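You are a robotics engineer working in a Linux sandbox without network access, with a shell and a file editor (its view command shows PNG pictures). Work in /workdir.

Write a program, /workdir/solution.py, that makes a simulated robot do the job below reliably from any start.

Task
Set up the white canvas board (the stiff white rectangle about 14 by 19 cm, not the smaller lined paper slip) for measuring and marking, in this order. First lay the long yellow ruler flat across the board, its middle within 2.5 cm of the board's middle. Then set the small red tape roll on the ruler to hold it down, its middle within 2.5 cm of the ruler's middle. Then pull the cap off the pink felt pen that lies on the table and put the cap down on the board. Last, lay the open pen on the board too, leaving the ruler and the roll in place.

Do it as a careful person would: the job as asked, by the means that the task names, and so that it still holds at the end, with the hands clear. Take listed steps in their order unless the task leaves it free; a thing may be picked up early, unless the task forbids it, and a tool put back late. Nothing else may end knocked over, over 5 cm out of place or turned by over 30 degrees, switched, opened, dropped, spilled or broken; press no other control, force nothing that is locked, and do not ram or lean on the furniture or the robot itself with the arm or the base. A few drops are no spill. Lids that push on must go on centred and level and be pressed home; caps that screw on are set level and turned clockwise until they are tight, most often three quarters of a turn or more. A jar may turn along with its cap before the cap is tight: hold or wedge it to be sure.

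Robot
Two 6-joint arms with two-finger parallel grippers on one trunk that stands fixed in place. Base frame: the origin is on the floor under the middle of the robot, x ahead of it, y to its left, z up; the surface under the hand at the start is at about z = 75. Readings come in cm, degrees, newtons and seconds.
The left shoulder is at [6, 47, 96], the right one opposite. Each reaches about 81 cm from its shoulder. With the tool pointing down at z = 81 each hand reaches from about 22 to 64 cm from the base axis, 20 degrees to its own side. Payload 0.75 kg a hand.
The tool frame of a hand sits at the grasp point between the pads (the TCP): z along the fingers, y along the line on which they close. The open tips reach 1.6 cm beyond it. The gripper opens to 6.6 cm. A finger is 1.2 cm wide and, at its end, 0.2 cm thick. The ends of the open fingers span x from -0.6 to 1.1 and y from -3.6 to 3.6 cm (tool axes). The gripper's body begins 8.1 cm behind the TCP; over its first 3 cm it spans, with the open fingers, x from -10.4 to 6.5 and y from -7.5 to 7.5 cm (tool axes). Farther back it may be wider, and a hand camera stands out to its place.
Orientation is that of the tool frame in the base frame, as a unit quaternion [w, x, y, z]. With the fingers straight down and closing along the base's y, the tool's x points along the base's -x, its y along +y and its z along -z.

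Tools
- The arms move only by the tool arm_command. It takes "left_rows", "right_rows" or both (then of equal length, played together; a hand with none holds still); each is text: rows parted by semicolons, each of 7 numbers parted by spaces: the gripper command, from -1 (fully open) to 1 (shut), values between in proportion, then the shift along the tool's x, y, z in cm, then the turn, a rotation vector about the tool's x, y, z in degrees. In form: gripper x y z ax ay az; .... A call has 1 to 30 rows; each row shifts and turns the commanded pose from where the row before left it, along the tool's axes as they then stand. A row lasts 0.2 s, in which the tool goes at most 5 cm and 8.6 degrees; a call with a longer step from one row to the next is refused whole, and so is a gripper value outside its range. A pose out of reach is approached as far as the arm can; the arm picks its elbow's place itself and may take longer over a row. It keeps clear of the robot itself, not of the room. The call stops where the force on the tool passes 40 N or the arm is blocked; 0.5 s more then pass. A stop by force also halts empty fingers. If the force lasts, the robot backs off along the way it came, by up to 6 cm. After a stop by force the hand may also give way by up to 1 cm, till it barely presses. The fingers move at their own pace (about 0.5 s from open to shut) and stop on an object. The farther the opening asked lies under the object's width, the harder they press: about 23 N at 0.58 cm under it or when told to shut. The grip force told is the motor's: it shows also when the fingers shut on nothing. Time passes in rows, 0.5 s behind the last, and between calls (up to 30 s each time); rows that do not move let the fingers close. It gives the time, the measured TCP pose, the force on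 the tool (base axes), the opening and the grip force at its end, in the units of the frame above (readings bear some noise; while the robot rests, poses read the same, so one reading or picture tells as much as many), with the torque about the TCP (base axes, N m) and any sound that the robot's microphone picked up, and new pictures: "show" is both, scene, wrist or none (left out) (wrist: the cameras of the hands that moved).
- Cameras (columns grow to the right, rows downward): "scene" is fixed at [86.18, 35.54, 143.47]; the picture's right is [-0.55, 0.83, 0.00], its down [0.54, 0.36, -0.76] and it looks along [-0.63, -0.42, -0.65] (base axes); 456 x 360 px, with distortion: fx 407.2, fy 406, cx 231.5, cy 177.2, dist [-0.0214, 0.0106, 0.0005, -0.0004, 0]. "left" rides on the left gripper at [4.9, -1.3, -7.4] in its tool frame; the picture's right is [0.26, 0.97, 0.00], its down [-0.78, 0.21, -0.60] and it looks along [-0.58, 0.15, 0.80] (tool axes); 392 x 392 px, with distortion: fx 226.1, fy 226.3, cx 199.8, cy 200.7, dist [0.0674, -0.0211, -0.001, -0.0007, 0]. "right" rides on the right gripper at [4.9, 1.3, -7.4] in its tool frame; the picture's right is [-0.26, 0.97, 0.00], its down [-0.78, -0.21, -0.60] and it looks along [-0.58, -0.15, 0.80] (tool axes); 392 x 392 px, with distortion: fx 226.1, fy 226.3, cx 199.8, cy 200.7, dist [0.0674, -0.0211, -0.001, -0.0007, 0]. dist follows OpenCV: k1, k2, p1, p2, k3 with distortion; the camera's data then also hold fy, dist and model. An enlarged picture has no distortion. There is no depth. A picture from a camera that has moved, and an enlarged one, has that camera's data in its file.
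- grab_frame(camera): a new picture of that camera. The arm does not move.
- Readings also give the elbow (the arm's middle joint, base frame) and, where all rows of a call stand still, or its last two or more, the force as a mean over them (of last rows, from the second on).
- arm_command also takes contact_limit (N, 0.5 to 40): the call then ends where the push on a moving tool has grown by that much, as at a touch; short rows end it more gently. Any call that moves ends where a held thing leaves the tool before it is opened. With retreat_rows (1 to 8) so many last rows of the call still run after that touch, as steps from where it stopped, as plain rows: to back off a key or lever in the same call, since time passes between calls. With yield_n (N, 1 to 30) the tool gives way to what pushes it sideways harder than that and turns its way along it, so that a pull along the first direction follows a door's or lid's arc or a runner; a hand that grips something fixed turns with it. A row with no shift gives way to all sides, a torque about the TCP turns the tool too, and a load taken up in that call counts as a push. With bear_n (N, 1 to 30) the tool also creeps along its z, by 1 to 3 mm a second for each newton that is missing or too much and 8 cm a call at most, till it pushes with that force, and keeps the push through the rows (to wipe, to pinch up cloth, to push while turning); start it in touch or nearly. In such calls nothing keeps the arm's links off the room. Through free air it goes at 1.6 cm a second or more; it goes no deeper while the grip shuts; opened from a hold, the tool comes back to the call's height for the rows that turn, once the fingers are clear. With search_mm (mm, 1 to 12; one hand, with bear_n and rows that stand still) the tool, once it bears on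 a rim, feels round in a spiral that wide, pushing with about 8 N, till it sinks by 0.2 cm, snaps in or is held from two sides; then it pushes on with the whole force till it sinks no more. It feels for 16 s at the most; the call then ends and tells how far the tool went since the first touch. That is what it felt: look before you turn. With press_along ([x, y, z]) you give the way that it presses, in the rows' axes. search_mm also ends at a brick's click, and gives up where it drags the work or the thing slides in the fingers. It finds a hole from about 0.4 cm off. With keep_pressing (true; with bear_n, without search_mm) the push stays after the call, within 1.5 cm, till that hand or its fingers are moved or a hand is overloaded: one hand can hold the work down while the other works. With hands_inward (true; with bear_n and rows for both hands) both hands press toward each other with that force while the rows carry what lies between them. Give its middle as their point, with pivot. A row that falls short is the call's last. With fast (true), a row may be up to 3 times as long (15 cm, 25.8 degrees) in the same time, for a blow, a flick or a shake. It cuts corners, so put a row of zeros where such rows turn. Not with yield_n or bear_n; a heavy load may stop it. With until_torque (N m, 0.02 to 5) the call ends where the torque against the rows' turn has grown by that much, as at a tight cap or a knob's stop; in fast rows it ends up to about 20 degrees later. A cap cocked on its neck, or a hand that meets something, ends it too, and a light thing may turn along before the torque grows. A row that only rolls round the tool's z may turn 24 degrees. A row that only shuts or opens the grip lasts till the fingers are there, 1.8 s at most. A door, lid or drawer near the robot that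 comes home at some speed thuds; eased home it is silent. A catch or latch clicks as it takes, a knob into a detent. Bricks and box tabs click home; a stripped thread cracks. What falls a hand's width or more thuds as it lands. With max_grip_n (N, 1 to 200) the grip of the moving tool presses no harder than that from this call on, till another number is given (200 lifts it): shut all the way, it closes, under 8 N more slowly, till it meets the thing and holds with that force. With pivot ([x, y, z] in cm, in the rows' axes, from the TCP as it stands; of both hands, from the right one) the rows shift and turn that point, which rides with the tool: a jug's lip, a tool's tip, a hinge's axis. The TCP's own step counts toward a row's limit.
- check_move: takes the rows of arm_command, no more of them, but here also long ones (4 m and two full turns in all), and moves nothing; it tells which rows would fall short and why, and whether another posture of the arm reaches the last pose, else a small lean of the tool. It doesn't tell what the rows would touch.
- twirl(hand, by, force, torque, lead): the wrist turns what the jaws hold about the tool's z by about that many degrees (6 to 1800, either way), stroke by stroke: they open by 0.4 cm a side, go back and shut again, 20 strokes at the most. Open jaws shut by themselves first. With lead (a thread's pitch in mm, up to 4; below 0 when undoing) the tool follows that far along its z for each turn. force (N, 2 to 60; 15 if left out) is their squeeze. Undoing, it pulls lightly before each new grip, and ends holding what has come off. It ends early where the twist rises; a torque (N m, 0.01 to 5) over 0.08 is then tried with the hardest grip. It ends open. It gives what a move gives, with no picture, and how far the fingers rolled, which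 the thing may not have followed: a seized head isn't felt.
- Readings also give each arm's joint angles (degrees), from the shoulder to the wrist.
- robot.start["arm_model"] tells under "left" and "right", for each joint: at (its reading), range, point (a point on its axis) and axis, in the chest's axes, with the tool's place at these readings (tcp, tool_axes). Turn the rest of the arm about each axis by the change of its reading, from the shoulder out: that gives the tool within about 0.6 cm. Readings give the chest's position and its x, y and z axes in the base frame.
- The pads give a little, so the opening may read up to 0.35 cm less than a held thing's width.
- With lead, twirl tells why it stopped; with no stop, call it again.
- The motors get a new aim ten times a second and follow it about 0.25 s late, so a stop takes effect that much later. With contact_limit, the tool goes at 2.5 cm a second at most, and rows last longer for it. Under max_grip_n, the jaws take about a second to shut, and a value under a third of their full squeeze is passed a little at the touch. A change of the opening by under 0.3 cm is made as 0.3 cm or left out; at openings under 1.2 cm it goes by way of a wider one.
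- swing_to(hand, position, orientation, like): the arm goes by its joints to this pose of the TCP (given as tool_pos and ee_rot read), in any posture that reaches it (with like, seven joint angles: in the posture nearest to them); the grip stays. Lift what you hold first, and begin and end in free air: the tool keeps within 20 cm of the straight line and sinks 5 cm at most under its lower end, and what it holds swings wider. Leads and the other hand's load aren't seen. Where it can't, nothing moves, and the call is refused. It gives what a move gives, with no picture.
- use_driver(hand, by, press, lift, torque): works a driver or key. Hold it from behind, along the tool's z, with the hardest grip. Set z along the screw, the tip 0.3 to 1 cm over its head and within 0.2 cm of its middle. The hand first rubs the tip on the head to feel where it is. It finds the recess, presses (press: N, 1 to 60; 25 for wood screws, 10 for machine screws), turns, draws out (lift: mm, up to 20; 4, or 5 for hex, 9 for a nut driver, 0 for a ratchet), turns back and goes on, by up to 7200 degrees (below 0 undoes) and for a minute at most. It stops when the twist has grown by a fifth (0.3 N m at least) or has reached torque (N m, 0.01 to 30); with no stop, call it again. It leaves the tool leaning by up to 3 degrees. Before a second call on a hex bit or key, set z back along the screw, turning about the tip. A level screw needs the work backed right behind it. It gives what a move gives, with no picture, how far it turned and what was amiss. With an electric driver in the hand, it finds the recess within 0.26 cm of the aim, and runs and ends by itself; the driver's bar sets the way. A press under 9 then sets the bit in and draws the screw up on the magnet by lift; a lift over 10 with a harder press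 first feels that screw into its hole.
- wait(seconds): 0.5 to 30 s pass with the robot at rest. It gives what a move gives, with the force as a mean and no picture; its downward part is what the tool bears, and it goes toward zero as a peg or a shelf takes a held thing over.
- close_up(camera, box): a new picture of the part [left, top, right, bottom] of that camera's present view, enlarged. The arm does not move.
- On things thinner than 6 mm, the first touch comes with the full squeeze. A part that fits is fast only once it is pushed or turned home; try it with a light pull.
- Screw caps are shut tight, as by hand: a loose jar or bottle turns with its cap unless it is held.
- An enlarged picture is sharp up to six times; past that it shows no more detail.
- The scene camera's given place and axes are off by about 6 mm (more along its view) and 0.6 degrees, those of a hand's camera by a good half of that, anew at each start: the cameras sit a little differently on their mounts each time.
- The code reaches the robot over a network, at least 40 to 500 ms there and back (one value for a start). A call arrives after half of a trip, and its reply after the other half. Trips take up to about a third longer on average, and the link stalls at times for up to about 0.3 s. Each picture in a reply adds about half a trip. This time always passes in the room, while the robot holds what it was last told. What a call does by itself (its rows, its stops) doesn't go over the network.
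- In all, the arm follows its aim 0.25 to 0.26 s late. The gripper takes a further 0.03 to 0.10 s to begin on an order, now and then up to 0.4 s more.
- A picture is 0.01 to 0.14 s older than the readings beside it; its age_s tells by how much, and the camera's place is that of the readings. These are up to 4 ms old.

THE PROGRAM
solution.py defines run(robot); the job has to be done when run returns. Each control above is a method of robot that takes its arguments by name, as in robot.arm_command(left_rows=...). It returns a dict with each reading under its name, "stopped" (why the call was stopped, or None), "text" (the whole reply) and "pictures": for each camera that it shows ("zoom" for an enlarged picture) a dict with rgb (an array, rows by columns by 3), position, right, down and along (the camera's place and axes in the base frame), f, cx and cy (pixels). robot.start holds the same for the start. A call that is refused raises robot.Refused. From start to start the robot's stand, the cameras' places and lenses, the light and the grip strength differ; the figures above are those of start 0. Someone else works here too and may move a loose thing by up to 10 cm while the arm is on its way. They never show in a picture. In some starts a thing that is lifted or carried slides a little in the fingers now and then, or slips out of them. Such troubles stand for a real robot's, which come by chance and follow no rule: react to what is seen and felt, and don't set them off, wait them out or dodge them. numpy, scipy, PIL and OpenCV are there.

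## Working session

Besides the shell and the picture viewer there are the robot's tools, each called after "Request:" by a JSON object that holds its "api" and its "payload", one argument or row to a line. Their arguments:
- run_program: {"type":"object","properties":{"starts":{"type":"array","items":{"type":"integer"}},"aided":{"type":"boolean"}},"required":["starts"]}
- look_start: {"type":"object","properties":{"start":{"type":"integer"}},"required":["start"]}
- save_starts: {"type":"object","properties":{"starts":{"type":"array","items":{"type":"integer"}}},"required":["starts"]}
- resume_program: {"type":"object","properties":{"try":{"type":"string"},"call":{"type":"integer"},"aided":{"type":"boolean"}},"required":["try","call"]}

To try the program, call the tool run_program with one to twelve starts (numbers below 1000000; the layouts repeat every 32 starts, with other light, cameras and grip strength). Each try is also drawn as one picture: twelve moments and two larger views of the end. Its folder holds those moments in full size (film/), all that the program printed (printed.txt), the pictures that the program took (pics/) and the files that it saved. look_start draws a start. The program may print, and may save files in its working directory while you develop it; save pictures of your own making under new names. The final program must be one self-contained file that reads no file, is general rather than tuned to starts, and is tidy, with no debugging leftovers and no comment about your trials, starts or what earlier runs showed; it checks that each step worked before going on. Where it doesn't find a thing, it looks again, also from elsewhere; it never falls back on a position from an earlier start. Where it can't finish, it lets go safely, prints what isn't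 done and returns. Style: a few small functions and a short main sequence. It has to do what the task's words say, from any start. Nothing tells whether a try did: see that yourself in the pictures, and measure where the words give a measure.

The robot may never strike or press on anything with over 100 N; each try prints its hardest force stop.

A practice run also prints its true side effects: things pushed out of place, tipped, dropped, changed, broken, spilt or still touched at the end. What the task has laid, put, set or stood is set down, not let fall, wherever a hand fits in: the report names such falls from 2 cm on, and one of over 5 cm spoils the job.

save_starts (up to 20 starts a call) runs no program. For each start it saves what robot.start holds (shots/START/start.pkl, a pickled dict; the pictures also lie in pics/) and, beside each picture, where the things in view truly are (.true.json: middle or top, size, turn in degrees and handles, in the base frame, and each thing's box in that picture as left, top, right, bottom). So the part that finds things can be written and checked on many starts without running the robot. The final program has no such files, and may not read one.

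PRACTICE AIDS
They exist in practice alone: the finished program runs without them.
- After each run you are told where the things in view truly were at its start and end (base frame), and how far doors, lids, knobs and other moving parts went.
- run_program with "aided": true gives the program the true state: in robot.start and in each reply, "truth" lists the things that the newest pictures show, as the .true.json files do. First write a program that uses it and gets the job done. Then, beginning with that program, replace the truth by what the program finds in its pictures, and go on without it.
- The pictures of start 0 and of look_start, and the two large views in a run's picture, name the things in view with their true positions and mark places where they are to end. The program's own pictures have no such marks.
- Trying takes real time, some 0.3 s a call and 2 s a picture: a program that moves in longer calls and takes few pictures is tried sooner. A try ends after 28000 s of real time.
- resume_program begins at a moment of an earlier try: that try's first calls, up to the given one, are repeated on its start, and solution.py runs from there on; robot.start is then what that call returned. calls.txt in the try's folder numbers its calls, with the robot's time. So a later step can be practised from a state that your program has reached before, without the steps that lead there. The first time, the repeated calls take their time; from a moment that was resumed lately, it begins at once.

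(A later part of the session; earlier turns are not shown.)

Request:
{"api": "run_program", "payload": {
  "starts": [200,201,202,203,204,205,206,207,208,209,210,211],
  "aided": true
}}

```text
start 200: the program ran to its end; ended at 498 s after 332 calls; force stops 0; side effects: none; picture: runs/018_start200/film.png
truly, at the start (base frame, cm): ruler middle [24.0, -25.0, 75.1], turned 90.0 degrees; canvas board middle [30.0, 6.0, 75.2], turned 90.0 degrees; paper tape roll middle [30.0, 25.0, 75.7], turned 90.0 degrees; felt pen middle [42.3, -25.0, 75.5], turned 90.0 degrees; felt pen cap middle [48.5, -25.0, 75.5], turned 90.0 degrees; felt pen cap middle [53.1, -48.4, 89.4], turned -91.0 degrees; pencil middle [57.4, -43.9, 84.0], turned 80.0 degrees; lamp cut-out middle [57.6, -22.6, 75.0], its own corners [[58.6, -25.3, 75.0], [58.9, -22.1, 75.0], [55.8, -21.4, 75.0], [57.1, -25.0, 75.0]], 100% lying open; felt pen middle [54.0, -48.1, 83.0], turned -91.0 degrees; pen cup middle [57.2, -47.4, 79.6], turned 90.0 degrees; rubber roller middle [48.4, -6.6, 76.2], turned 98.0 degrees; envelope cut-out middle [58.5, -14.6, 75.0], its own corners [[59.8, -17.3, 75.0], [60.5, -12.2, 75.1], [57.2, -11.7, 75.1], [56.5, -16.9, 75.0]], 100% lying open; lined note slip middle [47.5, 15.5, 75.0], its own corners [[50.7, 8.8, 75.0], [51.8, 21.5, 75.0], [44.3, 22.2, 75.0], [43.2, 9.5, 75.0]], 100% lying open; roller drum middle [47.5, 0.0, 76.6], turned to 0.6 degrees (shut 0.0, open 360.0); rubber stamp middle [46.0, 28.5, 78.9], turned 105.0 degrees; binder clip jaw middle [67.7, -37.9, 76.0], turned to -0.0 degrees (shut 0.0, open 35.0)
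truly, at the end (base frame, cm): ruler middle [30.0, 6.1, 75.5], turned 90.0 degrees; canvas board middle [29.7, 5.8, 75.2], turned 89.0 degrees; paper tape roll middle [30.2, 5.9, 76.4], turned 87.0 degrees; felt pen middle [34.7, 5.2, 75.9], turned 179.0 degrees; felt pen cap middle [53.1, -48.4, 89.4], turned -91.0 degrees; gel pen cap middle [54.2, -44.7, 88.2], turned 172.0 degrees; felt pen cap middle [54.2, -50.1, 88.6], turned -41.0 degrees; ballpoint pen cap middle [55.6, -43.7, 87.6], turned 127.0 degrees; permanent marker cap middle [57.0, -47.4, 87.7], turned 90.0 degrees; whiteboard marker cap middle [57.0, -49.1, 87.1], turned 28.0 degrees; paint marker cap middle [58.6, -48.5, 86.4], turned 124.0 degrees; felt pen middle [54.0, -48.1, 83.0], turned -91.0 degrees; highlighter cap middle [58.6, -46.5, 84.8], turned -121.0 degrees; pencil middle [57.4, -43.9, 84.0], turned 80.0 degrees; gel pen middle [54.8, -45.2, 82.4], turned 172.0 degrees; felt pen middle [54.9, -49.5, 82.6], turned -41.0 degrees
truly, parts that move: roller drum turns from 0 (shut) to 360 (open) degrees: 0.6 at the start, 0.6 to 0.6 on the way, 0.6 at the end; binder clip jaw turns from 0 (shut) to 35 (open) degrees: -0 at the start, -0 to -0 on the way, -0 at the end; binder clip jaw turns from 0 (shut) to 35 (open) degrees: -0 at the start, -0 to -0 on the way, -0 at the end; binder clip jaw turns from 0 (shut) to 35 (open) degrees: -0 at the start, -0 to -0 on the way, -0 at the end; binder clip jaw turns from 0 (shut) to 35 (open) degrees: -0 at the start, -0 to -0 on the way, -0 at the end; ink pad lid turns from 0 (shut) to 180 (open) degrees: 180 at the start, 180 to 180 on the way, 180 at the end
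looking again: the ruler has been moved

start 201: the program ran to its end; ended at 465 s after 269 calls; force stops 0; side effects: none; picture: runs/018_start201/film.png
truly, at the start (base frame, cm): ruler middle [34.0, -25.0, 75.1], turned 90.0 degrees; canvas board middle [40.0, 6.0, 75.2], turned 90.0 degrees; paper tape roll middle [40.0, 25.0, 75.7], turned 90.0 degrees; felt pen middle [52.3, -25.0, 75.5], turned 90.0 degrees; felt pen cap middle [58.5, -25.0, 75.5], turned 90.0 degrees; rubber roller middle [58.4, -6.6, 76.2], turned 98.0 degrees; roller drum middle [57.5, 0.0, 76.6], turned to 0.6 degrees (shut 0.0, open 360.0); lined note slip middle [57.5, 15.5, 75.0], its own corners [[60.7, 8.8, 75.0], [61.8, 21.5, 75.0], [54.3, 22.2, 75.0], [53.2, 9.5, 75.0]], 100% lying open; rubber stamp middle [56.0, 28.5, 78.9], turned 105.0 degrees; lamp cut-out middle [67.6, -22.6, 75.0], its own corners [[68.6, -25.3, 75.0], [68.9, -22.1, 75.0], [65.8, -21.4, 75.0], [67.1, -25.0, 75.0]], 100% lying open; envelope cut-out middle [68.5, -14.6, 75.0], its own corners [[69.8, -17.3, 75.0], [70.5, -12.2, 75.1], [67.2, -11.7, 75.1], [66.5, -16.9, 75.0]], 100% lying open; plant cut-out middle [69.9, -8.5, 75.0], its own corners [[72.0, -8.4, 75.0], [71.6, -7.3, 75.0], [68.3, -7.7, 75.1], [69.1, -10.2, 75.0]], 100% lying open; camera cut-out middle [68.4, -3.5, 75.0], its own corners [[69.2, -5.7, 75.0], [70.1, -2.0, 75.1], [67.9, -1.4, 75.1], [67.0, -5.1, 75.0]], 100% lying open; paper burnisher middle [66.5, 10.0, 75.3], turned 102.0 degrees
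truly, at the end (base frame, cm): ruler middle [40.0, 6.3, 75.5], turned 90.0 degrees; canvas board middle [39.4, 6.0, 75.2], turned 88.0 degrees; paper tape roll middle [40.0, 6.3, 76.4], turned 90.0 degrees; felt pen middle [44.4, 6.1, 75.9], turned 179.0 degrees; felt pen cap middle [63.1, -48.4, 89.4], turned -91.0 degrees; felt pen cap middle [64.2, -50.1, 88.6], turned -41.0 degrees; gel pen cap middle [64.2, -44.7, 88.2], turned 172.0 degrees; ballpoint pen cap middle [65.6, -43.7, 87.6], turned 127.0 degrees; permanent marker cap middle [67.0, -47.4, 87.7], turned 90.0 degrees; whiteboard marker cap middle [67.0, -49.1, 87.1], turned 28.0 degrees; felt pen middle [64.0, -48.1, 83.0], turned -91.0 degrees; paint marker cap middle [68.6, -48.5, 86.4], turned 124.0 degrees
truly, parts that move: roller drum turns from 0 (shut) to 360 (open) degrees: 0.6 at the start, 0.6 to 0.6 on the way, 0.6 at the end; binder clip jaw turns from 0 (shut) to 35 (open) degrees: -0 at the start, -0 to -0 on the way, -0 at the end; binder clip jaw turns from 0 (shut) to 35 (open) degrees: -0 at the start, -0 to -0 on the way, -0 at the end; ink pad lid turns from 0 (shut) to 180 (open) degrees: 180 at the start, 180 to 180 on the way, 180 at the end; binder clip jaw turns from 0 (shut) to 35 (open) degrees: -0 at the start, -0 to -0 on the way, -0 at the end; box lid turns from 0 (shut) to 188 (open) degrees: 188 at the start, 188 to 188 on the way, 188 at the end; binder clip jaw turns from 0 (shut) to 35 (open) degrees: -0 at the start, -0 to -0 on the way, -0 at the end

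start 202: the program ran to its end; ended at 490 s after 340 calls; force stops 0; side effects: none; picture: runs/018_start202/film.png
truly, at the start (base frame, cm): ruler middle [29.0, -25.0, 75.1], turned 90.0 degrees; canvas board middle [35.0, 6.0, 75.2], turned 90.0 degrees; paper tape roll middle [35.0, 25.0, 75.7], turned 90.0 degrees; felt pen middle [47.3, -25.0, 75.5], turned 90.0 degrees; felt pen cap middle [53.5, -25.0, 75.5], turned 90.0 degrees; roller drum middle [52.5, 0.0, 76.6], turned to 0.6 degrees (shut 0.0, open 360.0); lined note slip middle [52.5, 15.5, 75.0], its own corners [[55.7, 8.8, 75.0], [56.8, 21.5, 75.0], [49.3, 22.2, 75.0], [48.2, 9.5, 75.0]], 100% lying open; rubber roller middle [53.4, -6.6, 76.2], turned 98.0 degrees; rubber stamp middle [51.0, 28.5, 78.9], turned 105.0 degrees; ballpoint pen cap middle [60.6, -43.7, 87.6], turned 127.0 degrees; paper burnisher middle [61.5, 10.0, 75.3], turned 102.0 degrees; lamp cut-out middle [62.6, -22.6, 75.0], its own corners [[63.6, -25.3, 75.0], [63.9, -22.1, 75.0], [60.8, -21.4, 75.0], [62.1, -25.0, 75.0]], 100% lying open; pencil middle [62.4, -43.9, 84.0], turned 80.0 degrees; envelope cut-out middle [63.5, -14.6, 75.0], its own corners [[64.8, -17.3, 75.0], [65.5, -12.2, 75.1], [62.2, -11.7, 75.1], [61.5, -16.9, 75.0]], 100% lying open; ballpoint pen middle [60.9, -44.4, 82.1], turned 127.0 degrees; highlighter cap middle [63.6, -46.5, 84.8], turned -121.0 degrees
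truly, at the end (base frame, cm): ruler middle [34.7, 6.2, 75.5], turned 90.0 degrees; canvas board middle [34.8, 6.1, 75.2], turned 91.0 degrees; paper tape roll middle [35.4, 6.1, 76.4], turned 88.0 degrees; felt pen middle [40.2, 6.1, 75.9], turned 180.0 degrees; felt pen cap middle [58.1, -48.4, 89.4], turned -91.0 degrees; felt pen cap middle [59.2, -50.1, 88.6], turned -41.0 degrees; gel pen cap middle [59.2, -44.7, 88.2], turned 172.0 degrees; ballpoint pen cap middle [60.6, -43.7, 87.6], turned 127.0 degrees; permanent marker cap middle [62.0, -47.4, 87.7], turned 90.0 degrees; whiteboard marker cap middle [62.0, -49.1, 87.1], turned 28.0 degrees; paint marker cap middle [63.6, -48.5, 86.4], turned 124.0 degrees; felt pen middle [59.0, -48.1, 83.0], turned -91.0 degrees; highlighter cap middle [63.6, -46.5, 84.8], turned -121.0 degrees; felt pen middle [59.9, -49.5, 82.6], turned -41.0 degrees; pencil middle [62.4, -43.9, 84.0], turned 80.0 degrees; ink pad lid middle [52.8, 47.8, 75.2], turned to 180.0 degrees (shut 0.0, open 180.0)
truly, parts that move: roller drum turns from 0 (shut) to 360 (open) degrees: 0.6 at the start, 0.6 to 0.6 on the way, 0.6 at the end; ink pad lid turns from 0 (shut) to 180 (open) degrees: 180 at the start, 180 to 180 on the way, 180 at the end; binder clip jaw turns from 0 (shut) to 35 (open) degrees: -0 at the start, -0 to -0 on the way, -0 at the end; binder clip jaw turns from 0 (shut) to 35 (open) degrees: -0 at the start, -0 to -0 on the way, -0 at the end
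looking again: the ruler is not where it was

start 203: the program ran to its end; ended at 414 s after 293 calls; force stops 0; side effects: none; picture: runs/018_start203/film.png
truly, at the start (base frame, cm): ruler middle [24.0, -25.0, 75.1], turned 90.0 degrees; canvas board middle [30.0, 6.0, 75.2], turned 90.0 degrees; paper tape roll middle [30.0, 25.0, 75.7], turned 90.0 degrees; felt pen middle [42.3, -25.0, 75.5], turned 90.0 degrees; felt pen cap middle [48.5, -25.0, 75.5], turned 90.0 degrees; rubber roller middle [48.4, -6.6, 76.2], turned 98.0 degrees; roller drum middle [47.5, 0.0, 76.6], turned to 0.6 degrees (shut 0.0, open 360.0); lamp cut-out middle [57.6, -22.5, 75.0], its own corners [[58.6, -25.3, 75.0], [58.9, -22.1, 75.0], [55.8, -21.4, 75.0], [57.1, -25.0, 75.0]], 100% lying open; lined note slip middle [47.5, 15.5, 75.0], its own corners [[50.7, 8.9, 75.0], [51.8, 21.5, 75.0], [44.3, 22.2, 75.0], [43.2, 9.5, 75.0]], 100% lying open; envelope cut-out middle [58.5, -14.5, 75.0], its own corners [[59.8, -17.3, 75.0], [60.5, -12.1, 75.1], [57.2, -11.6, 75.1], [56.5, -16.9, 75.0]], 100% lying open; gel pen cap middle [54.2, -44.7, 88.2], turned 172.0 degrees; plant cut-out middle [59.9, -8.5, 75.0], its own corners [[62.0, -8.4, 75.0], [61.7, -7.3, 75.0], [58.3, -7.6, 75.1], [59.1, -10.2, 75.0]], 100% lying open; felt pen cap middle [53.1, -48.3, 89.4], turned -91.0 degrees; rubber stamp middle [46.0, 28.5, 78.9], turned 105.0 degrees; paper burnisher middle [56.5, 10.0, 75.3], turned 102.0 degrees; camera cut-out middle [58.4, -3.5, 75.0], its own corners [[59.2, -5.6, 75.0], [60.1, -1.9, 75.1], [57.9, -1.4, 75.1], [57.0, -5.1, 75.0]], 100% lying open
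truly, at the end (base frame, cm): ruler middle [30.2, 6.0, 75.5], turned 90.0 degrees; canvas board middle [30.2, 5.8, 75.2], turned 90.0 degrees; paper tape roll middle [30.2, 6.2, 76.4], turned 91.0 degrees; felt pen middle [34.4, 5.8, 75.9], turned -175.0 degrees; felt pen cap middle [53.1, -48.3, 89.4], turned -91.0 degrees; felt pen cap middle [54.2, -50.0, 88.6], turned -41.0 degrees; gel pen cap middle [54.2, -44.7, 88.2], turned 172.0 degrees; ballpoint pen cap middle [55.6, -43.7, 87.6], turned 128.0 degrees; permanent marker cap middle [57.0, -47.3, 87.7], turned 90.0 degrees; whiteboard marker cap middle [57.0, -49.1, 87.1], turned 28.0 degrees; paint marker cap middle [58.6, -48.4, 86.4], turned 124.0 degrees; felt pen middle [54.0, -48.1, 83.0], turned -91.0 degrees; highlighter cap middle [58.6, -46.5, 84.8], turned -121.0 degrees; pencil middle [57.4, -43.9, 84.0], turned 80.0 degrees; felt pen middle [54.9, -49.5, 82.6], turned -41.0 degrees; ballpoint pen middle [56.0, -44.4, 82.1], turned 128.0 degrees
truly, parts that move: roller drum turns from 0 (shut) to 360 (open) degrees: 0.6 at the start, 0.6 to 0.6 on the way, 0.6 at the end; ink pad lid turns from 0 (shut) to 180 (open) degrees: 180 at the start, 180 to 180 on the way, 180 at the end; binder clip jaw turns from 0 (shut) to 35 (open) degrees: -0 at the start, -0 to -0 on the way, -0 at the end

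start 204: the program ran to its end; ended at 414 s after 240 calls; force stops 0; side effects: none; picture: runs/018_start204/film.png
truly, at the start (base frame, cm): ruler middle [34.0, -25.0, 75.1], turned 90.0 degrees; canvas board middle [40.0, 6.0, 75.2], turned 90.0 degrees; paper tape roll middle [40.0, 25.0, 75.7], turned 90.0 degrees; felt pen middle [52.3, -25.0, 75.5], turned 90.0 degrees; felt pen cap middle [58.5, -25.0, 75.5], turned 90.0 degrees; rubber roller middle [58.4, -6.6, 76.2], turned 98.0 degrees; roller drum middle [57.5, 0.0, 76.6], turned to 0.6 degrees (shut 0.0, open 360.0); lined note slip middle [57.5, 15.5, 75.0], its own corners [[60.7, 8.8, 75.0], [61.8, 21.5, 75.0], [54.3, 22.2, 75.0], [53.2, 9.5, 75.0]], 100% lying open; lamp cut-out middle [67.6, -22.6, 75.0], its own corners [[68.6, -25.3, 75.0], [68.9, -22.1, 75.0], [65.8, -21.4, 75.0], [67.1, -25.0, 75.0]], 100% lying open; envelope cut-out middle [68.5, -14.6, 75.0], its own corners [[69.8, -17.3, 75.0], [70.5, -12.2, 75.1], [67.2, -11.7, 75.1], [66.5, -16.9, 75.0]], 100% lying open; gel pen cap middle [64.2, -44.7, 88.2], turned 172.0 degrees; rubber stamp middle [56.0, 28.5, 78.9], turned 105.0 degrees; ballpoint pen cap middle [65.6, -43.7, 87.6], turned 127.0 degrees; plant cut-out middle [69.9, -8.5, 75.0], its own corners [[72.0, -8.4, 75.0], [71.6, -7.3, 75.0], [68.3, -7.7, 75.1], [69.1, -10.2, 75.0]], 100% lying open; felt pen cap middle [63.1, -48.4, 89.4], turned -91.0 degrees; camera cut-out middle [68.4, -3.5, 75.0], its own corners [[69.2, -5.7, 75.0], [70.1, -2.0, 75.1], [67.9, -1.4, 75.1], [67.0, -5.1, 75.0]], 100% lying open
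truly, at the end (base frame, cm): ruler middle [40.4, 5.0, 75.5], turned 90.0 degrees; canvas board middle [40.1, 6.0, 75.2], turned 90.0 degrees; paper tape roll middle [40.3, 5.2, 76.4], turned 59.0 degrees; felt pen middle [44.7, 6.2, 75.9], turned 179.0 degrees; felt pen cap middle [63.1, -48.4, 89.4], turned -91.0 degrees; felt pen cap middle [64.2, -50.1, 88.6], turned -41.0 degrees; gel pen cap middle [64.2, -44.7, 88.2], turned 172.0 degrees; ballpoint pen cap middle [65.6, -43.7, 87.6], turned 127.0 degrees
truly, parts that move: roller drum turns from 0 (shut) to 360 (open) degrees: 0.6 at the start, 0.6 to 0.6 on the way, 0.6 at the end; ink pad lid turns from 0 (shut) to 180 (open) degrees: 180 at the start, 180 to 180 on the way, 180 at the end
looking again: the right hand stopped in row 5 (right hand): the held thing left the tool; the commanded pose

start 205: the program ran to its end; ended at 416 s after 294 calls; force stops 0; side effects: none; picture: runs/018_start205/film.png
truly, at the start (base frame, cm): ruler middle [29.0, -25.0, 75.1], turned 90.0 degrees; canvas board middle [35.0, 6.0, 75.2], turned 90.0 degrees; paper tape roll middle [35.0, 25.0, 75.7], turned 90.0 degrees; felt pen middle [47.3, -25.0, 75.5], turned 90.0 degrees; roller drum middle [52.5, 0.0, 76.6], turned to 0.6 degrees (shut 0.0, open 360.0); lined note slip middle [52.5, 15.5, 75.0], its own corners [[55.7, 8.9, 75.0], [56.8, 21.5, 75.0], [49.3, 22.2, 75.0], [48.2, 9.5, 75.0]], 100% lying open; felt pen cap middle [53.5, -25.0, 75.5], turned 90.0 degrees; rubber roller middle [53.4, -6.6, 76.2], turned 98.0 degrees; rubber stamp middle [51.0, 28.5, 78.9], turned 105.0 degrees; paper burnisher middle [61.5, 10.0, 75.3], turned 102.0 degrees; ballpoint pen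 cap middle [60.6, -43.7, 87.6], turned 128.0 degrees; camera cut-out middle [63.4, -3.5, 75.0], its own corners [[64.2, -5.6, 75.0], [65.1, -1.9, 75.1], [62.9, -1.4, 75.1], [62.0, -5.1, 75.0]], 100% lying open; lamp cut-out middle [62.6, -22.5, 75.0], its own corners [[63.6, -25.2, 75.0], [63.9, -22.1, 75.0], [60.8, -21.4, 75.0], [62.1, -25.0, 75.0]], 100% lying open; pencil middle [62.4, -43.9, 84.0], turned 80.0 degrees; ballpoint pen middle [61.0, -44.4, 82.1], turned 128.0 degrees; envelope cut-out middle [63.5, -14.5, 75.0], its own corners [[64.8, -17.3, 75.0], [65.5, -12.1, 75.1], [62.2, -11.6, 75.1], [61.5, -16.9, 75.0]], 100% lying open
truly, at the end (base frame, cm): ruler middle [35.5, 6.0, 75.5], turned 90.0 degrees; canvas board middle [34.8, 6.0, 75.2], turned 93.0 degrees; paper tape roll middle [35.7, 6.2, 76.4], turned 89.0 degrees; felt pen middle [40.3, 5.4, 75.9], turned 178.0 degrees; felt pen cap middle [58.1, -48.3, 89.4], turned -91.0 degrees; felt pen cap middle [59.2, -50.0, 88.6], turned -41.0 degrees; gel pen cap middle [59.2, -44.7, 88.2], turned 172.0 degrees; ballpoint pen cap middle [60.6, -43.7, 87.6], turned 128.0 degrees; permanent marker cap middle [62.0, -47.3, 87.7], turned 90.0 degrees; whiteboard marker cap middle [62.0, -49.1, 87.1], turned 28.0 degrees; paint marker cap middle [63.6, -48.4, 86.4], turned 124.0 degrees; felt pen middle [59.0, -48.1, 83.0], turned -91.0 degrees; highlighter cap middle [63.6, -46.5, 84.8], turned -121.0 degrees; felt pen middle [59.9, -49.5, 82.6], turned -41.0 degrees; pencil middle [62.4, -43.9, 84.0], turned 80.0 degrees; ballpoint pen middle [61.0, -44.4, 82.1], turned 128.0 degrees
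truly, parts that move: roller drum turns from 0 (shut) to 360 (open) degrees: 0.6 at the start, 0.6 to 0.6 on the way, 0.6 at the end; ink pad lid turns from 0 (shut) to 180 (open) degrees: 180 at the start, 180 to 180 on the way, 180 at the end
looking again: the right hand stopped in row 13 (right hand): the held thing left the tool; the commanded pose

start 206: the program ran to its end; ended at 665 s after 367 calls; force stops 0; side effects: none; picture: runs/018_start206/film.png
truly, at the start (base frame, cm): ruler middle [24.0, -25.0, 75.1], turned 90.0 degrees; canvas board middle [30.0, 6.0, 75.2], turned 90.0 degrees; paper tape roll middle [30.0, 25.0, 75.7], turned 90.0 degrees; felt pen middle [42.3, -25.0, 75.5], turned 90.0 degrees; felt pen cap middle [48.5, -25.0, 75.5], turned 90.0 degrees; gel pen cap middle [54.2, -44.7, 88.2], turned 172.0 degrees; ballpoint pen cap middle [55.6, -43.7, 87.6], turned 127.0 degrees; felt pen cap middle [53.1, -48.4, 89.4], turned -91.0 degrees; lamp cut-out middle [57.6, -22.6, 75.0], its own corners [[58.6, -25.3, 75.0], [58.9, -22.1, 75.0], [55.8, -21.4, 75.0], [57.1, -25.0, 75.0]], 100% lying open; pencil middle [57.4, -43.9, 84.0], turned 80.0 degrees; rubber roller middle [48.4, -6.6, 76.2], turned 98.0 degrees; ballpoint pen middle [55.9, -44.4, 82.1], turned 127.0 degrees; highlighter cap middle [58.6, -46.5, 84.8], turned -121.0 degrees; envelope cut-out middle [58.5, -14.6, 75.0], its own corners [[59.8, -17.3, 75.0], [60.5, -12.2, 75.1], [57.2, -11.7, 75.1], [56.5, -16.9, 75.0]], 100% lying open; felt pen middle [54.0, -48.1, 83.0], turned -91.0 degrees; roller drum middle [47.5, 0.0, 76.6], turned to 0.6 degrees (shut 0.0, open 360.0)
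truly, at the end (base frame, cm): ruler middle [30.1, 5.2, 75.5], turned 90.0 degrees; canvas board middle [30.3, 5.8, 75.2], turned 92.0 degrees; paper tape roll middle [30.6, 5.3, 76.4], turned 90.0 degrees; felt pen middle [34.8, 5.8, 75.9], turned -180.0 degrees; felt pen cap middle [53.1, -48.4, 89.4], turned -91.0 degrees; gel pen cap middle [54.2, -44.7, 88.2], turned 172.0 degrees; felt pen cap middle [54.2, -50.1, 88.6], turned -41.0 degrees; ballpoint pen cap middle [55.6, -43.7, 87.6], turned 127.0 degrees; permanent marker cap middle [57.0, -47.4, 87.7], turned 90.0 degrees; whiteboard marker cap middle [57.0, -49.1, 87.1], turned 28.0 degrees; paint marker cap middle [58.6, -48.5, 86.4], turned 124.0 degrees; felt pen middle [54.0, -48.1, 83.0], turned -91.0 degrees; highlighter cap middle [58.6, -46.5, 84.8], turned -121.0 degrees; pencil middle [57.4, -43.9, 84.0], turned 80.0 degrees; gel pen middle [54.8, -45.2, 82.4], turned 172.0 degrees; felt pen middle [54.9, -49.5, 82.6], turned -41.0 degrees
truly, parts that move: roller drum turns from 0 (shut) to 360 (open) degrees: 0.6 at the start, 0.6 to 0.6 on the way, 0.6 at the end; ink pad lid turns from 0 (shut) to 180 (open) degrees: 180 at the start, 180 to 180 on the way, 180 at the end
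looking again: the ruler has been moved
looking again: the right hand can't get down to the ruler this way

start 207: the program ran to its end; ended at 486 s after 276 calls; force stops 0; side effects: none; picture: runs/018_start207/film.png
truly, at the start (base frame, cm): ruler middle [34.0, -25.0, 75.1], turned 90.0 degrees; canvas board middle [40.0, 6.0, 75.2], turned 90.0 degrees; paper tape roll middle [40.0, 25.0, 75.7], turned 90.0 degrees; felt pen middle [52.3, -25.0, 75.5], turned 90.0 degrees; lined note slip middle [57.5, 15.5, 75.0], its own corners [[60.7, 8.8, 75.0], [61.8, 21.5, 75.0], [54.3, 22.2, 75.0], [53.2, 9.5, 75.0]], 100% lying open; rubber stamp middle [56.0, 28.5, 78.9], turned 105.0 degrees; roller drum middle [57.5, 0.0, 76.6], turned to 0.6 degrees (shut 0.0, open 360.0); rubber roller middle [58.4, -6.6, 76.2], turned 98.0 degrees; felt pen cap middle [58.5, -25.0, 75.5], turned 90.0 degrees; paper burnisher middle [66.5, 10.0, 75.3], turned 102.0 degrees; plywood tag middle [65.5, 30.0, 75.1], turned 98.0 degrees; plywood tag middle [59.0, 37.5, 75.1], turned 170.0 degrees; lamp cut-out middle [67.6, -22.6, 75.0], its own corners [[68.6, -25.3, 75.0], [68.9, -22.1, 75.0], [65.8, -21.4, 75.0], [67.1, -25.0, 75.0]], 100% lying open; envelope cut-out middle [68.5, -14.6, 75.0], its own corners [[69.8, -17.3, 75.0], [70.5, -12.2, 75.1], [67.2, -11.7, 75.1], [66.5, -16.9, 75.0]], 100% lying open; camera cut-out middle [68.4, -3.5, 75.0], its own corners [[69.2, -5.7, 75.0], [70.1, -2.0, 75.1], [67.9, -1.4, 75.1], [67.0, -5.1, 75.0]], 100% lying open; plant cut-out middle [69.9, -8.5, 75.0], its own corners [[72.0, -8.4, 75.0], [71.6, -7.3, 75.0], [68.3, -7.7, 75.1], [69.1, -10.2, 75.0]], 100% lying open
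truly, at the end (base frame, cm): ruler middle [40.2, 5.9, 75.5], turned 90.0 degrees; canvas board middle [39.1, 6.2, 75.2], turned 89.0 degrees; paper tape roll middle [40.0, 5.7, 76.4], turned 89.0 degrees; felt pen middle [44.5, 5.7, 75.9], turned 179.0 degrees; felt pen cap middle [63.1, -48.4, 89.4], turned -91.0 degrees; felt pen cap middle [64.2, -50.1, 88.6], turned -41.0 degrees; gel pen cap middle [64.2, -44.7, 88.2], turned 172.0 degrees; ballpoint pen cap middle [65.6, -43.7, 87.6], turned 127.0 degrees; permanent marker cap middle [67.0, -47.4, 87.7], turned 90.0 degrees; whiteboard marker cap middle [67.0, -49.1, 87.1], turned 28.0 degrees
truly, parts that move: roller drum turns from 0 (shut) to 360 (open) degrees: 0.6 at the start, 0.6 to 0.6 on the way, 0.6 at the end; binder clip jaw turns from 0 (shut) to 35 (open) degrees: -0 at the start, -0 to -0 on the way, -0 at the end; ink pad lid turns from 0 (shut) to 180 (open) degrees: 180 at the start, 180 to 180 on the way, 180 at the end; binder clip jaw turns from 0 (shut) to 35 (open) degrees: -0 at the start, -0 to -0 on the way, -0 at the end; binder clip jaw turns from 0 (shut) to 35 (open) degrees: -0 at the start, -0 to -0 on the way, -0 at the end; binder clip jaw turns from 0 (shut) to 35 (open) degrees: -0 at the start, -0 to -0 on the way, -0 at the end

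start 208: the program ran to its end; ended at 387 s after 264 calls; force stops 0; side effects: none; picture: runs/018_start208/film.png
truly, at the start (base frame, cm): ruler middle [29.0, -25.0, 75.1], turned 90.0 degrees; canvas board middle [35.0, 6.0, 75.2], turned 90.0 degrees; paper tape roll middle [35.0, 25.0, 75.7], turned 90.0 degrees; felt pen middle [47.3, -25.0, 75.5], turned 90.0 degrees; felt pen cap middle [53.5, -25.0, 75.5], turned 90.0 degrees; rubber roller middle [53.4, -6.6, 76.2], turned 98.0 degrees; gel pen cap middle [59.2, -44.7, 88.2], turned 172.0 degrees; ballpoint pen cap middle [60.6, -43.7, 87.6], turned 127.0 degrees; lamp cut-out middle [62.6, -22.6, 75.0], its own corners [[63.6, -25.3, 75.0], [63.9, -22.1, 75.0], [60.8, -21.4, 75.0], [62.1, -25.0, 75.0]], 100% lying open; felt pen cap middle [58.1, -48.4, 89.4], turned -91.0 degrees; envelope cut-out middle [63.5, -14.6, 75.0], its own corners [[64.8, -17.3, 75.0], [65.5, -12.2, 75.1], [62.2, -11.7, 75.1], [61.5, -16.9, 75.0]], 100% lying open; pencil middle [62.4, -43.9, 84.0], turned 80.0 degrees; gel pen middle [59.8, -45.2, 82.4], turned 172.0 degrees; ballpoint pen middle [60.9, -44.4, 82.1], turned 127.0 degrees; roller drum middle [52.5, 0.0, 76.6], turned to 0.6 degrees (shut 0.0, open 360.0); permanent marker cap middle [62.0, -47.4, 87.7], turned 90.0 degrees
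truly, at the end (base frame, cm): ruler middle [34.6, 5.8, 75.5], turned 90.0 degrees; canvas board middle [34.4, 6.0, 75.2], turned 90.0 degrees; paper tape roll middle [34.7, 5.9, 76.4], turned 90.0 degrees; felt pen middle [39.0, 5.7, 75.9], turned 177.0 degrees; felt pen cap middle [58.1, -48.4, 89.4], turned -91.0 degrees; felt pen cap middle [59.2, -50.1, 88.6], turned -41.0 degrees; gel pen cap middle [59.2, -44.7, 88.2], turned 172.0 degrees; ballpoint pen cap middle [60.6, -43.7, 87.6], turned 127.0 degrees; permanent marker cap middle [62.0, -47.4, 87.7], turned 90.0 degrees; whiteboard marker cap middle [62.0, -49.1, 87.1], turned 28.0 degrees; paint marker cap middle [63.6, -48.5, 86.4], turned 124.0 degrees; felt pen middle [59.0, -48.1, 83.0], turned -91.0 degrees; highlighter cap middle [63.6, -46.5, 84.8], turned -121.0 degrees; felt pen middle [59.9, -49.5, 82.6], turned -41.0 degrees; gel pen middle [59.8, -45.2, 82.4], turned 172.0 degrees; pencil middle [62.4, -43.9, 84.0], turned 80.0 degrees
truly, parts that move: roller drum turns from 0 (shut) to 360 (open) degrees: 0.6 at the start, 0.6 to 0.6 on the way, 0.6 at the end; ink pad lid turns from 0 (shut) to 180 (open) degrees: 180 at the start, 180 to 180 on the way, 180 at the end
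looking again: the ruler has been moved

start 209: the program ran to its end; ended at 540 s after 298 calls; force stops 0; side effects: none; picture: runs/018_start209/film.png
truly, at the start (base frame, cm): ruler middle [24.0, -25.0, 75.1], turned 90.0 degrees; canvas board middle [30.0, 6.0, 75.2], turned 90.0 degrees; paper tape roll middle [30.0, 25.0, 75.7], turned 90.0 degrees; felt pen middle [42.3, -25.0, 75.5], turned 90.0 degrees; felt pen cap middle [53.1, -48.4, 89.4], turned -91.0 degrees; pencil middle [57.4, -43.9, 84.0], turned 80.0 degrees; felt pen middle [54.0, -48.1, 83.0], turned -91.0 degrees; felt pen cap middle [48.5, -25.0, 75.5], turned 90.0 degrees; whiteboard marker middle [57.0, -49.1, 81.8], turned 28.0 degrees; pen cup middle [57.2, -47.4, 79.6], turned 90.0 degrees; lamp cut-out middle [57.6, -22.6, 75.0], its own corners [[58.6, -25.3, 75.0], [58.9, -22.1, 75.0], [55.8, -21.4, 75.0], [57.1, -25.0, 75.0]], 100% lying open; binder clip jaw middle [67.7, -37.9, 76.0], turned to -0.0 degrees (shut 0.0, open 35.0); roller drum middle [47.5, 0.0, 76.6], turned to 0.6 degrees (shut 0.0, open 360.0); lined note slip middle [47.5, 15.5, 75.0], its own corners [[50.7, 8.8, 75.0], [51.8, 21.5, 75.0], [44.3, 22.2, 75.0], [43.2, 9.5, 75.0]], 100% lying open; binder clip jaw middle [67.8, -39.7, 76.0], turned to -0.0 degrees (shut 0.0, open 35.0); binder clip jaw middle [68.0, -41.5, 76.0], turned to -0.0 degrees (shut 0.0, open 35.0)
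truly, at the end (base frame, cm): ruler middle [29.6, 5.5, 75.5], turned 90.0 degrees; canvas board middle [29.7, 6.0, 75.2], turned 89.0 degrees; paper tape roll middle [29.8, 5.7, 76.4], turned 57.0 degrees; felt pen middle [34.1, 5.8, 75.9], turned -177.0 degrees; felt pen cap middle [53.1, -48.4, 89.4], turned -91.0 degrees; gel pen cap middle [54.2, -44.7, 88.2], turned 172.0 degrees; felt pen cap middle [54.2, -50.1, 88.6], turned -41.0 degrees; ballpoint pen cap middle [55.6, -43.7, 87.6], turned 127.0 degrees; permanent marker cap middle [57.0, -47.4, 87.7], turned 90.0 degrees; whiteboard marker cap middle [57.0, -49.1, 87.1], turned 28.0 degrees; paint marker cap middle [58.6, -48.5, 86.4], turned 124.0 degrees; felt pen middle [54.0, -48.1, 83.0], turned -91.0 degrees; highlighter cap middle [58.6, -46.5, 84.8], turned -121.0 degrees; pencil middle [57.4, -43.9, 84.0], turned 80.0 degrees; felt pen middle [54.9, -49.5, 82.6], turned -41.0 degrees; ballpoint pen middle [55.9, -44.4, 82.1], turned 127.0 degrees
truly, parts that move: binder clip jaw turns from 0 (shut) to 35 (open) degrees: -0 at the start, -0 to -0 on the way, -0 at the end; roller drum turns from 0 (shut) to 360 (open) degrees: 0.6 at the start, 0.6 to 0.6 on the way, 0.6 at the end; binder clip jaw turns from 0 (shut) to 35 (open) degrees: -0 at the start, -0 to -0 on the way, -0 at the end; binder clip jaw turns from 0 (shut) to 35 (open) degrees: -0 at the start, -0 to -0 on the way, -0 at the end; binder clip jaw turns from 0 (shut) to 35 (open) degrees: -0 at the start, -0 to -0 on the way, -0 at the end; ink pad lid turns from 0 (shut) to 180 (open) degrees: 180 at the start, 180 to 180 on the way, 180 at the end; binder clip jaw turns from 0 (shut) to 35 (open) degrees: -0 at the start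, -0 to -0 on the way, -0 at the end

start 210: the program ran to its end; ended at 411 s after 247 calls; force stops 0; side effects: none; picture: runs/018_start210/film.png
truly, at the start (base frame, cm): ruler middle [29.0, -25.0, 75.1], turned 90.0 degrees; canvas board middle [35.0, 6.0, 75.2], turned 90.0 degrees; paper tape roll middle [35.0, 25.0, 75.7], turned 90.0 degrees; felt pen middle [47.3, -25.0, 75.5], turned 90.0 degrees; roller drum middle [52.5, 0.0, 76.6], turned to 0.6 degrees (shut 0.0, open 360.0); felt pen cap middle [53.5, -25.0, 75.5], turned 90.0 degrees; gel pen cap middle [59.2, -44.7, 88.2], turned 172.0 degrees; lined note slip middle [52.5, 15.5, 75.0], its own corners [[55.7, 8.8, 75.0], [56.8, 21.5, 75.0], [49.3, 22.2, 75.0], [48.2, 9.5, 75.0]], 100% lying open; ballpoint pen cap middle [60.6, -43.7, 87.6], turned 127.0 degrees; rubber roller middle [53.4, -6.6, 76.2], turned 98.0 degrees; rubber stamp middle [51.0, 28.5, 78.9], turned 105.0 degrees; pencil middle [62.4, -43.9, 84.0], turned 80.0 degrees; gel pen middle [59.8, -45.2, 82.4], turned 172.0 degrees; lamp cut-out middle [62.6, -22.6, 75.0], its own corners [[63.6, -25.3, 75.0], [63.9, -22.1, 75.0], [60.8, -21.4, 75.0], [62.1, -25.0, 75.0]], 100% lying open; ballpoint pen middle [60.9, -44.4, 82.1], turned 127.0 degrees; paper burnisher middle [61.5, 10.0, 75.3], turned 102.0 degrees
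truly, at the end (base frame, cm): ruler middle [35.2, 5.1, 75.5], turned 90.0 degrees; canvas board middle [35.3, 5.8, 75.2], turned 91.0 degrees; paper tape roll middle [35.5, 5.1, 76.4], turned 66.0 degrees; felt pen middle [39.5, 5.3, 75.9], turned -180.0 degrees; felt pen cap middle [58.1, -48.4, 89.4], turned -91.0 degrees; felt pen cap middle [59.2, -50.1, 88.6], turned -41.0 degrees; gel pen cap middle [59.2, -44.7, 88.2], turned 172.0 degrees; ballpoint pen cap middle [60.6, -43.7, 87.6], turned 127.0 degrees; permanent marker cap middle [62.0, -47.4, 87.7], turned 90.0 degrees; whiteboard marker cap middle [62.0, -49.1, 87.1], turned 28.0 degrees; paint marker cap middle [63.6, -48.5, 86.4], turned 124.0 degrees; felt pen middle [59.0, -48.1, 83.0], turned -91.0 degrees; highlighter cap middle [63.6, -46.5, 84.8], turned -121.0 degrees; felt pen middle [59.9, -49.5, 82.6], turned -41.0 degrees; pencil middle [62.4, -43.9, 84.0], turned 80.0 degrees; ballpoint pen middle [60.9, -44.4, 82.1], turned 127.0 degrees
truly, parts that move: roller drum turns from 0 (shut) to 360 (open) degrees: 0.6 at the start, 0.6 to 0.6 on the way, 0.6 at the end; ink pad lid turns from 0 (shut) to 180 (open) degrees: 180 at the start, 180 to 180 on the way, 180 at the end

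start 211: the program ran to its end; ended at 546 s after 318 calls; force stops 0; side effects: none; picture: runs/018_start211/film.png
truly, at the start (base frame, cm): ruler middle [24.0, -25.0, 75.1], turned 90.0 degrees; canvas board middle [30.0, 6.0, 75.2], turned 90.0 degrees; paper tape roll middle [30.0, 25.0, 75.7], turned 90.0 degrees; felt pen middle [42.3, -25.0, 75.5], turned 90.0 degrees; felt pen cap middle [48.5, -25.0, 75.5], turned 90.0 degrees; whiteboard marker cap middle [57.0, -49.1, 87.1], turned 28.0 degrees; lined note slip middle [47.5, 15.5, 75.0], its own corners [[50.7, 8.8, 75.0], [51.8, 21.5, 75.0], [44.3, 22.2, 75.0], [43.2, 9.5, 75.0]], 100% lying open; roller drum middle [47.5, 0.0, 76.6], turned to 0.6 degrees (shut 0.0, open 360.0); lamp cut-out middle [57.6, -22.6, 75.0], its own corners [[58.6, -25.3, 75.0], [58.9, -22.1, 75.0], [55.8, -21.4, 75.0], [57.1, -25.0, 75.0]], 100% lying open; rubber stamp middle [46.0, 28.5, 78.9], turned 105.0 degrees; rubber roller middle [48.4, -6.6, 76.2], turned 98.0 degrees; pen cup middle [57.2, -47.4, 79.6], turned 90.0 degrees; envelope cut-out middle [58.5, -14.6, 75.0], its own corners [[59.8, -17.3, 75.0], [60.5, -12.2, 75.1], [57.2, -11.7, 75.1], [56.5, -16.9, 75.0]], 100% lying open; paper burnisher middle [56.5, 10.0, 75.3], turned 102.0 degrees; binder clip jaw middle [67.7, -37.9, 76.0], turned to -0.0 degrees (shut 0.0, open 35.0); plant cut-out middle [59.9, -8.5, 75.0], its own corners [[62.0, -8.4, 75.0], [61.6, -7.3, 75.0], [58.3, -7.7, 75.1], [59.1, -10.2, 75.0]], 100% lying open
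truly, at the end (base frame, cm): ruler middle [30.2, 5.3, 75.5], turned 90.0 degrees; canvas board middle [30.1, 5.9, 75.2], turned 90.0 degrees; paper tape roll middle [30.2, 5.6, 76.4], turned 89.0 degrees; felt pen middle [34.4, 5.9, 75.9], turned 179.0 degrees; felt pen cap middle [53.1, -48.4, 89.4], turned -91.0 degrees; felt pen cap middle [54.2, -50.1, 88.6], turned -41.0 degrees; gel pen cap middle [54.2, -44.7, 88.2], turned 172.0 degrees; ballpoint pen cap middle [55.6, -43.7, 87.6], turned 127.0 degrees; permanent marker cap middle [57.0, -47.4, 87.7], turned 90.0 degrees; whiteboard marker cap middle [57.0, -49.1, 87.1], turned 28.0 degrees; paint marker cap middle [58.6, -48.5, 86.4], turned 124.0 degrees; felt pen middle [54.0, -48.1, 83.0], turned -91.0 degrees; highlighter cap middle [58.6, -46.5, 84.8], turned -121.0 degrees; pencil middle [57.4, -43.9, 84.0], turned 80.0 degrees; gel pen middle [54.8, -45.2, 82.4], turned 172.0 degrees; felt pen middle [54.9, -49.5, 82.6], turned -41.0 degrees
truly, parts that move: roller drum turns from 0 (shut) to 360 (open) degrees: 0.6 at the start, 0.6 to 0.6 on the way, 0.6 at the end; binder clip jaw turns from 0 (shut) to 35 (open) degrees: -0 at the start, -0 to -0 on the way, -0 at the end; binder clip jaw turns from 0 (shut) to 35 (open) degrees: -0 at the start, -0 to -0 on the way, -0 at the end; binder clip jaw turns from 0 (shut) to 35 (open) degrees: -0 at the start, -0 to -0 on the way, -0 at the end; binder clip jaw turns from 0 (shut) to 35 (open) degrees: -0 at the start, -0 to -0 on the way, -0 at the end; ink pad lid turns from 0 (shut) to 180 (open) degrees: 180 at the start, 180 to 180 on the way, 180 at the end
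```

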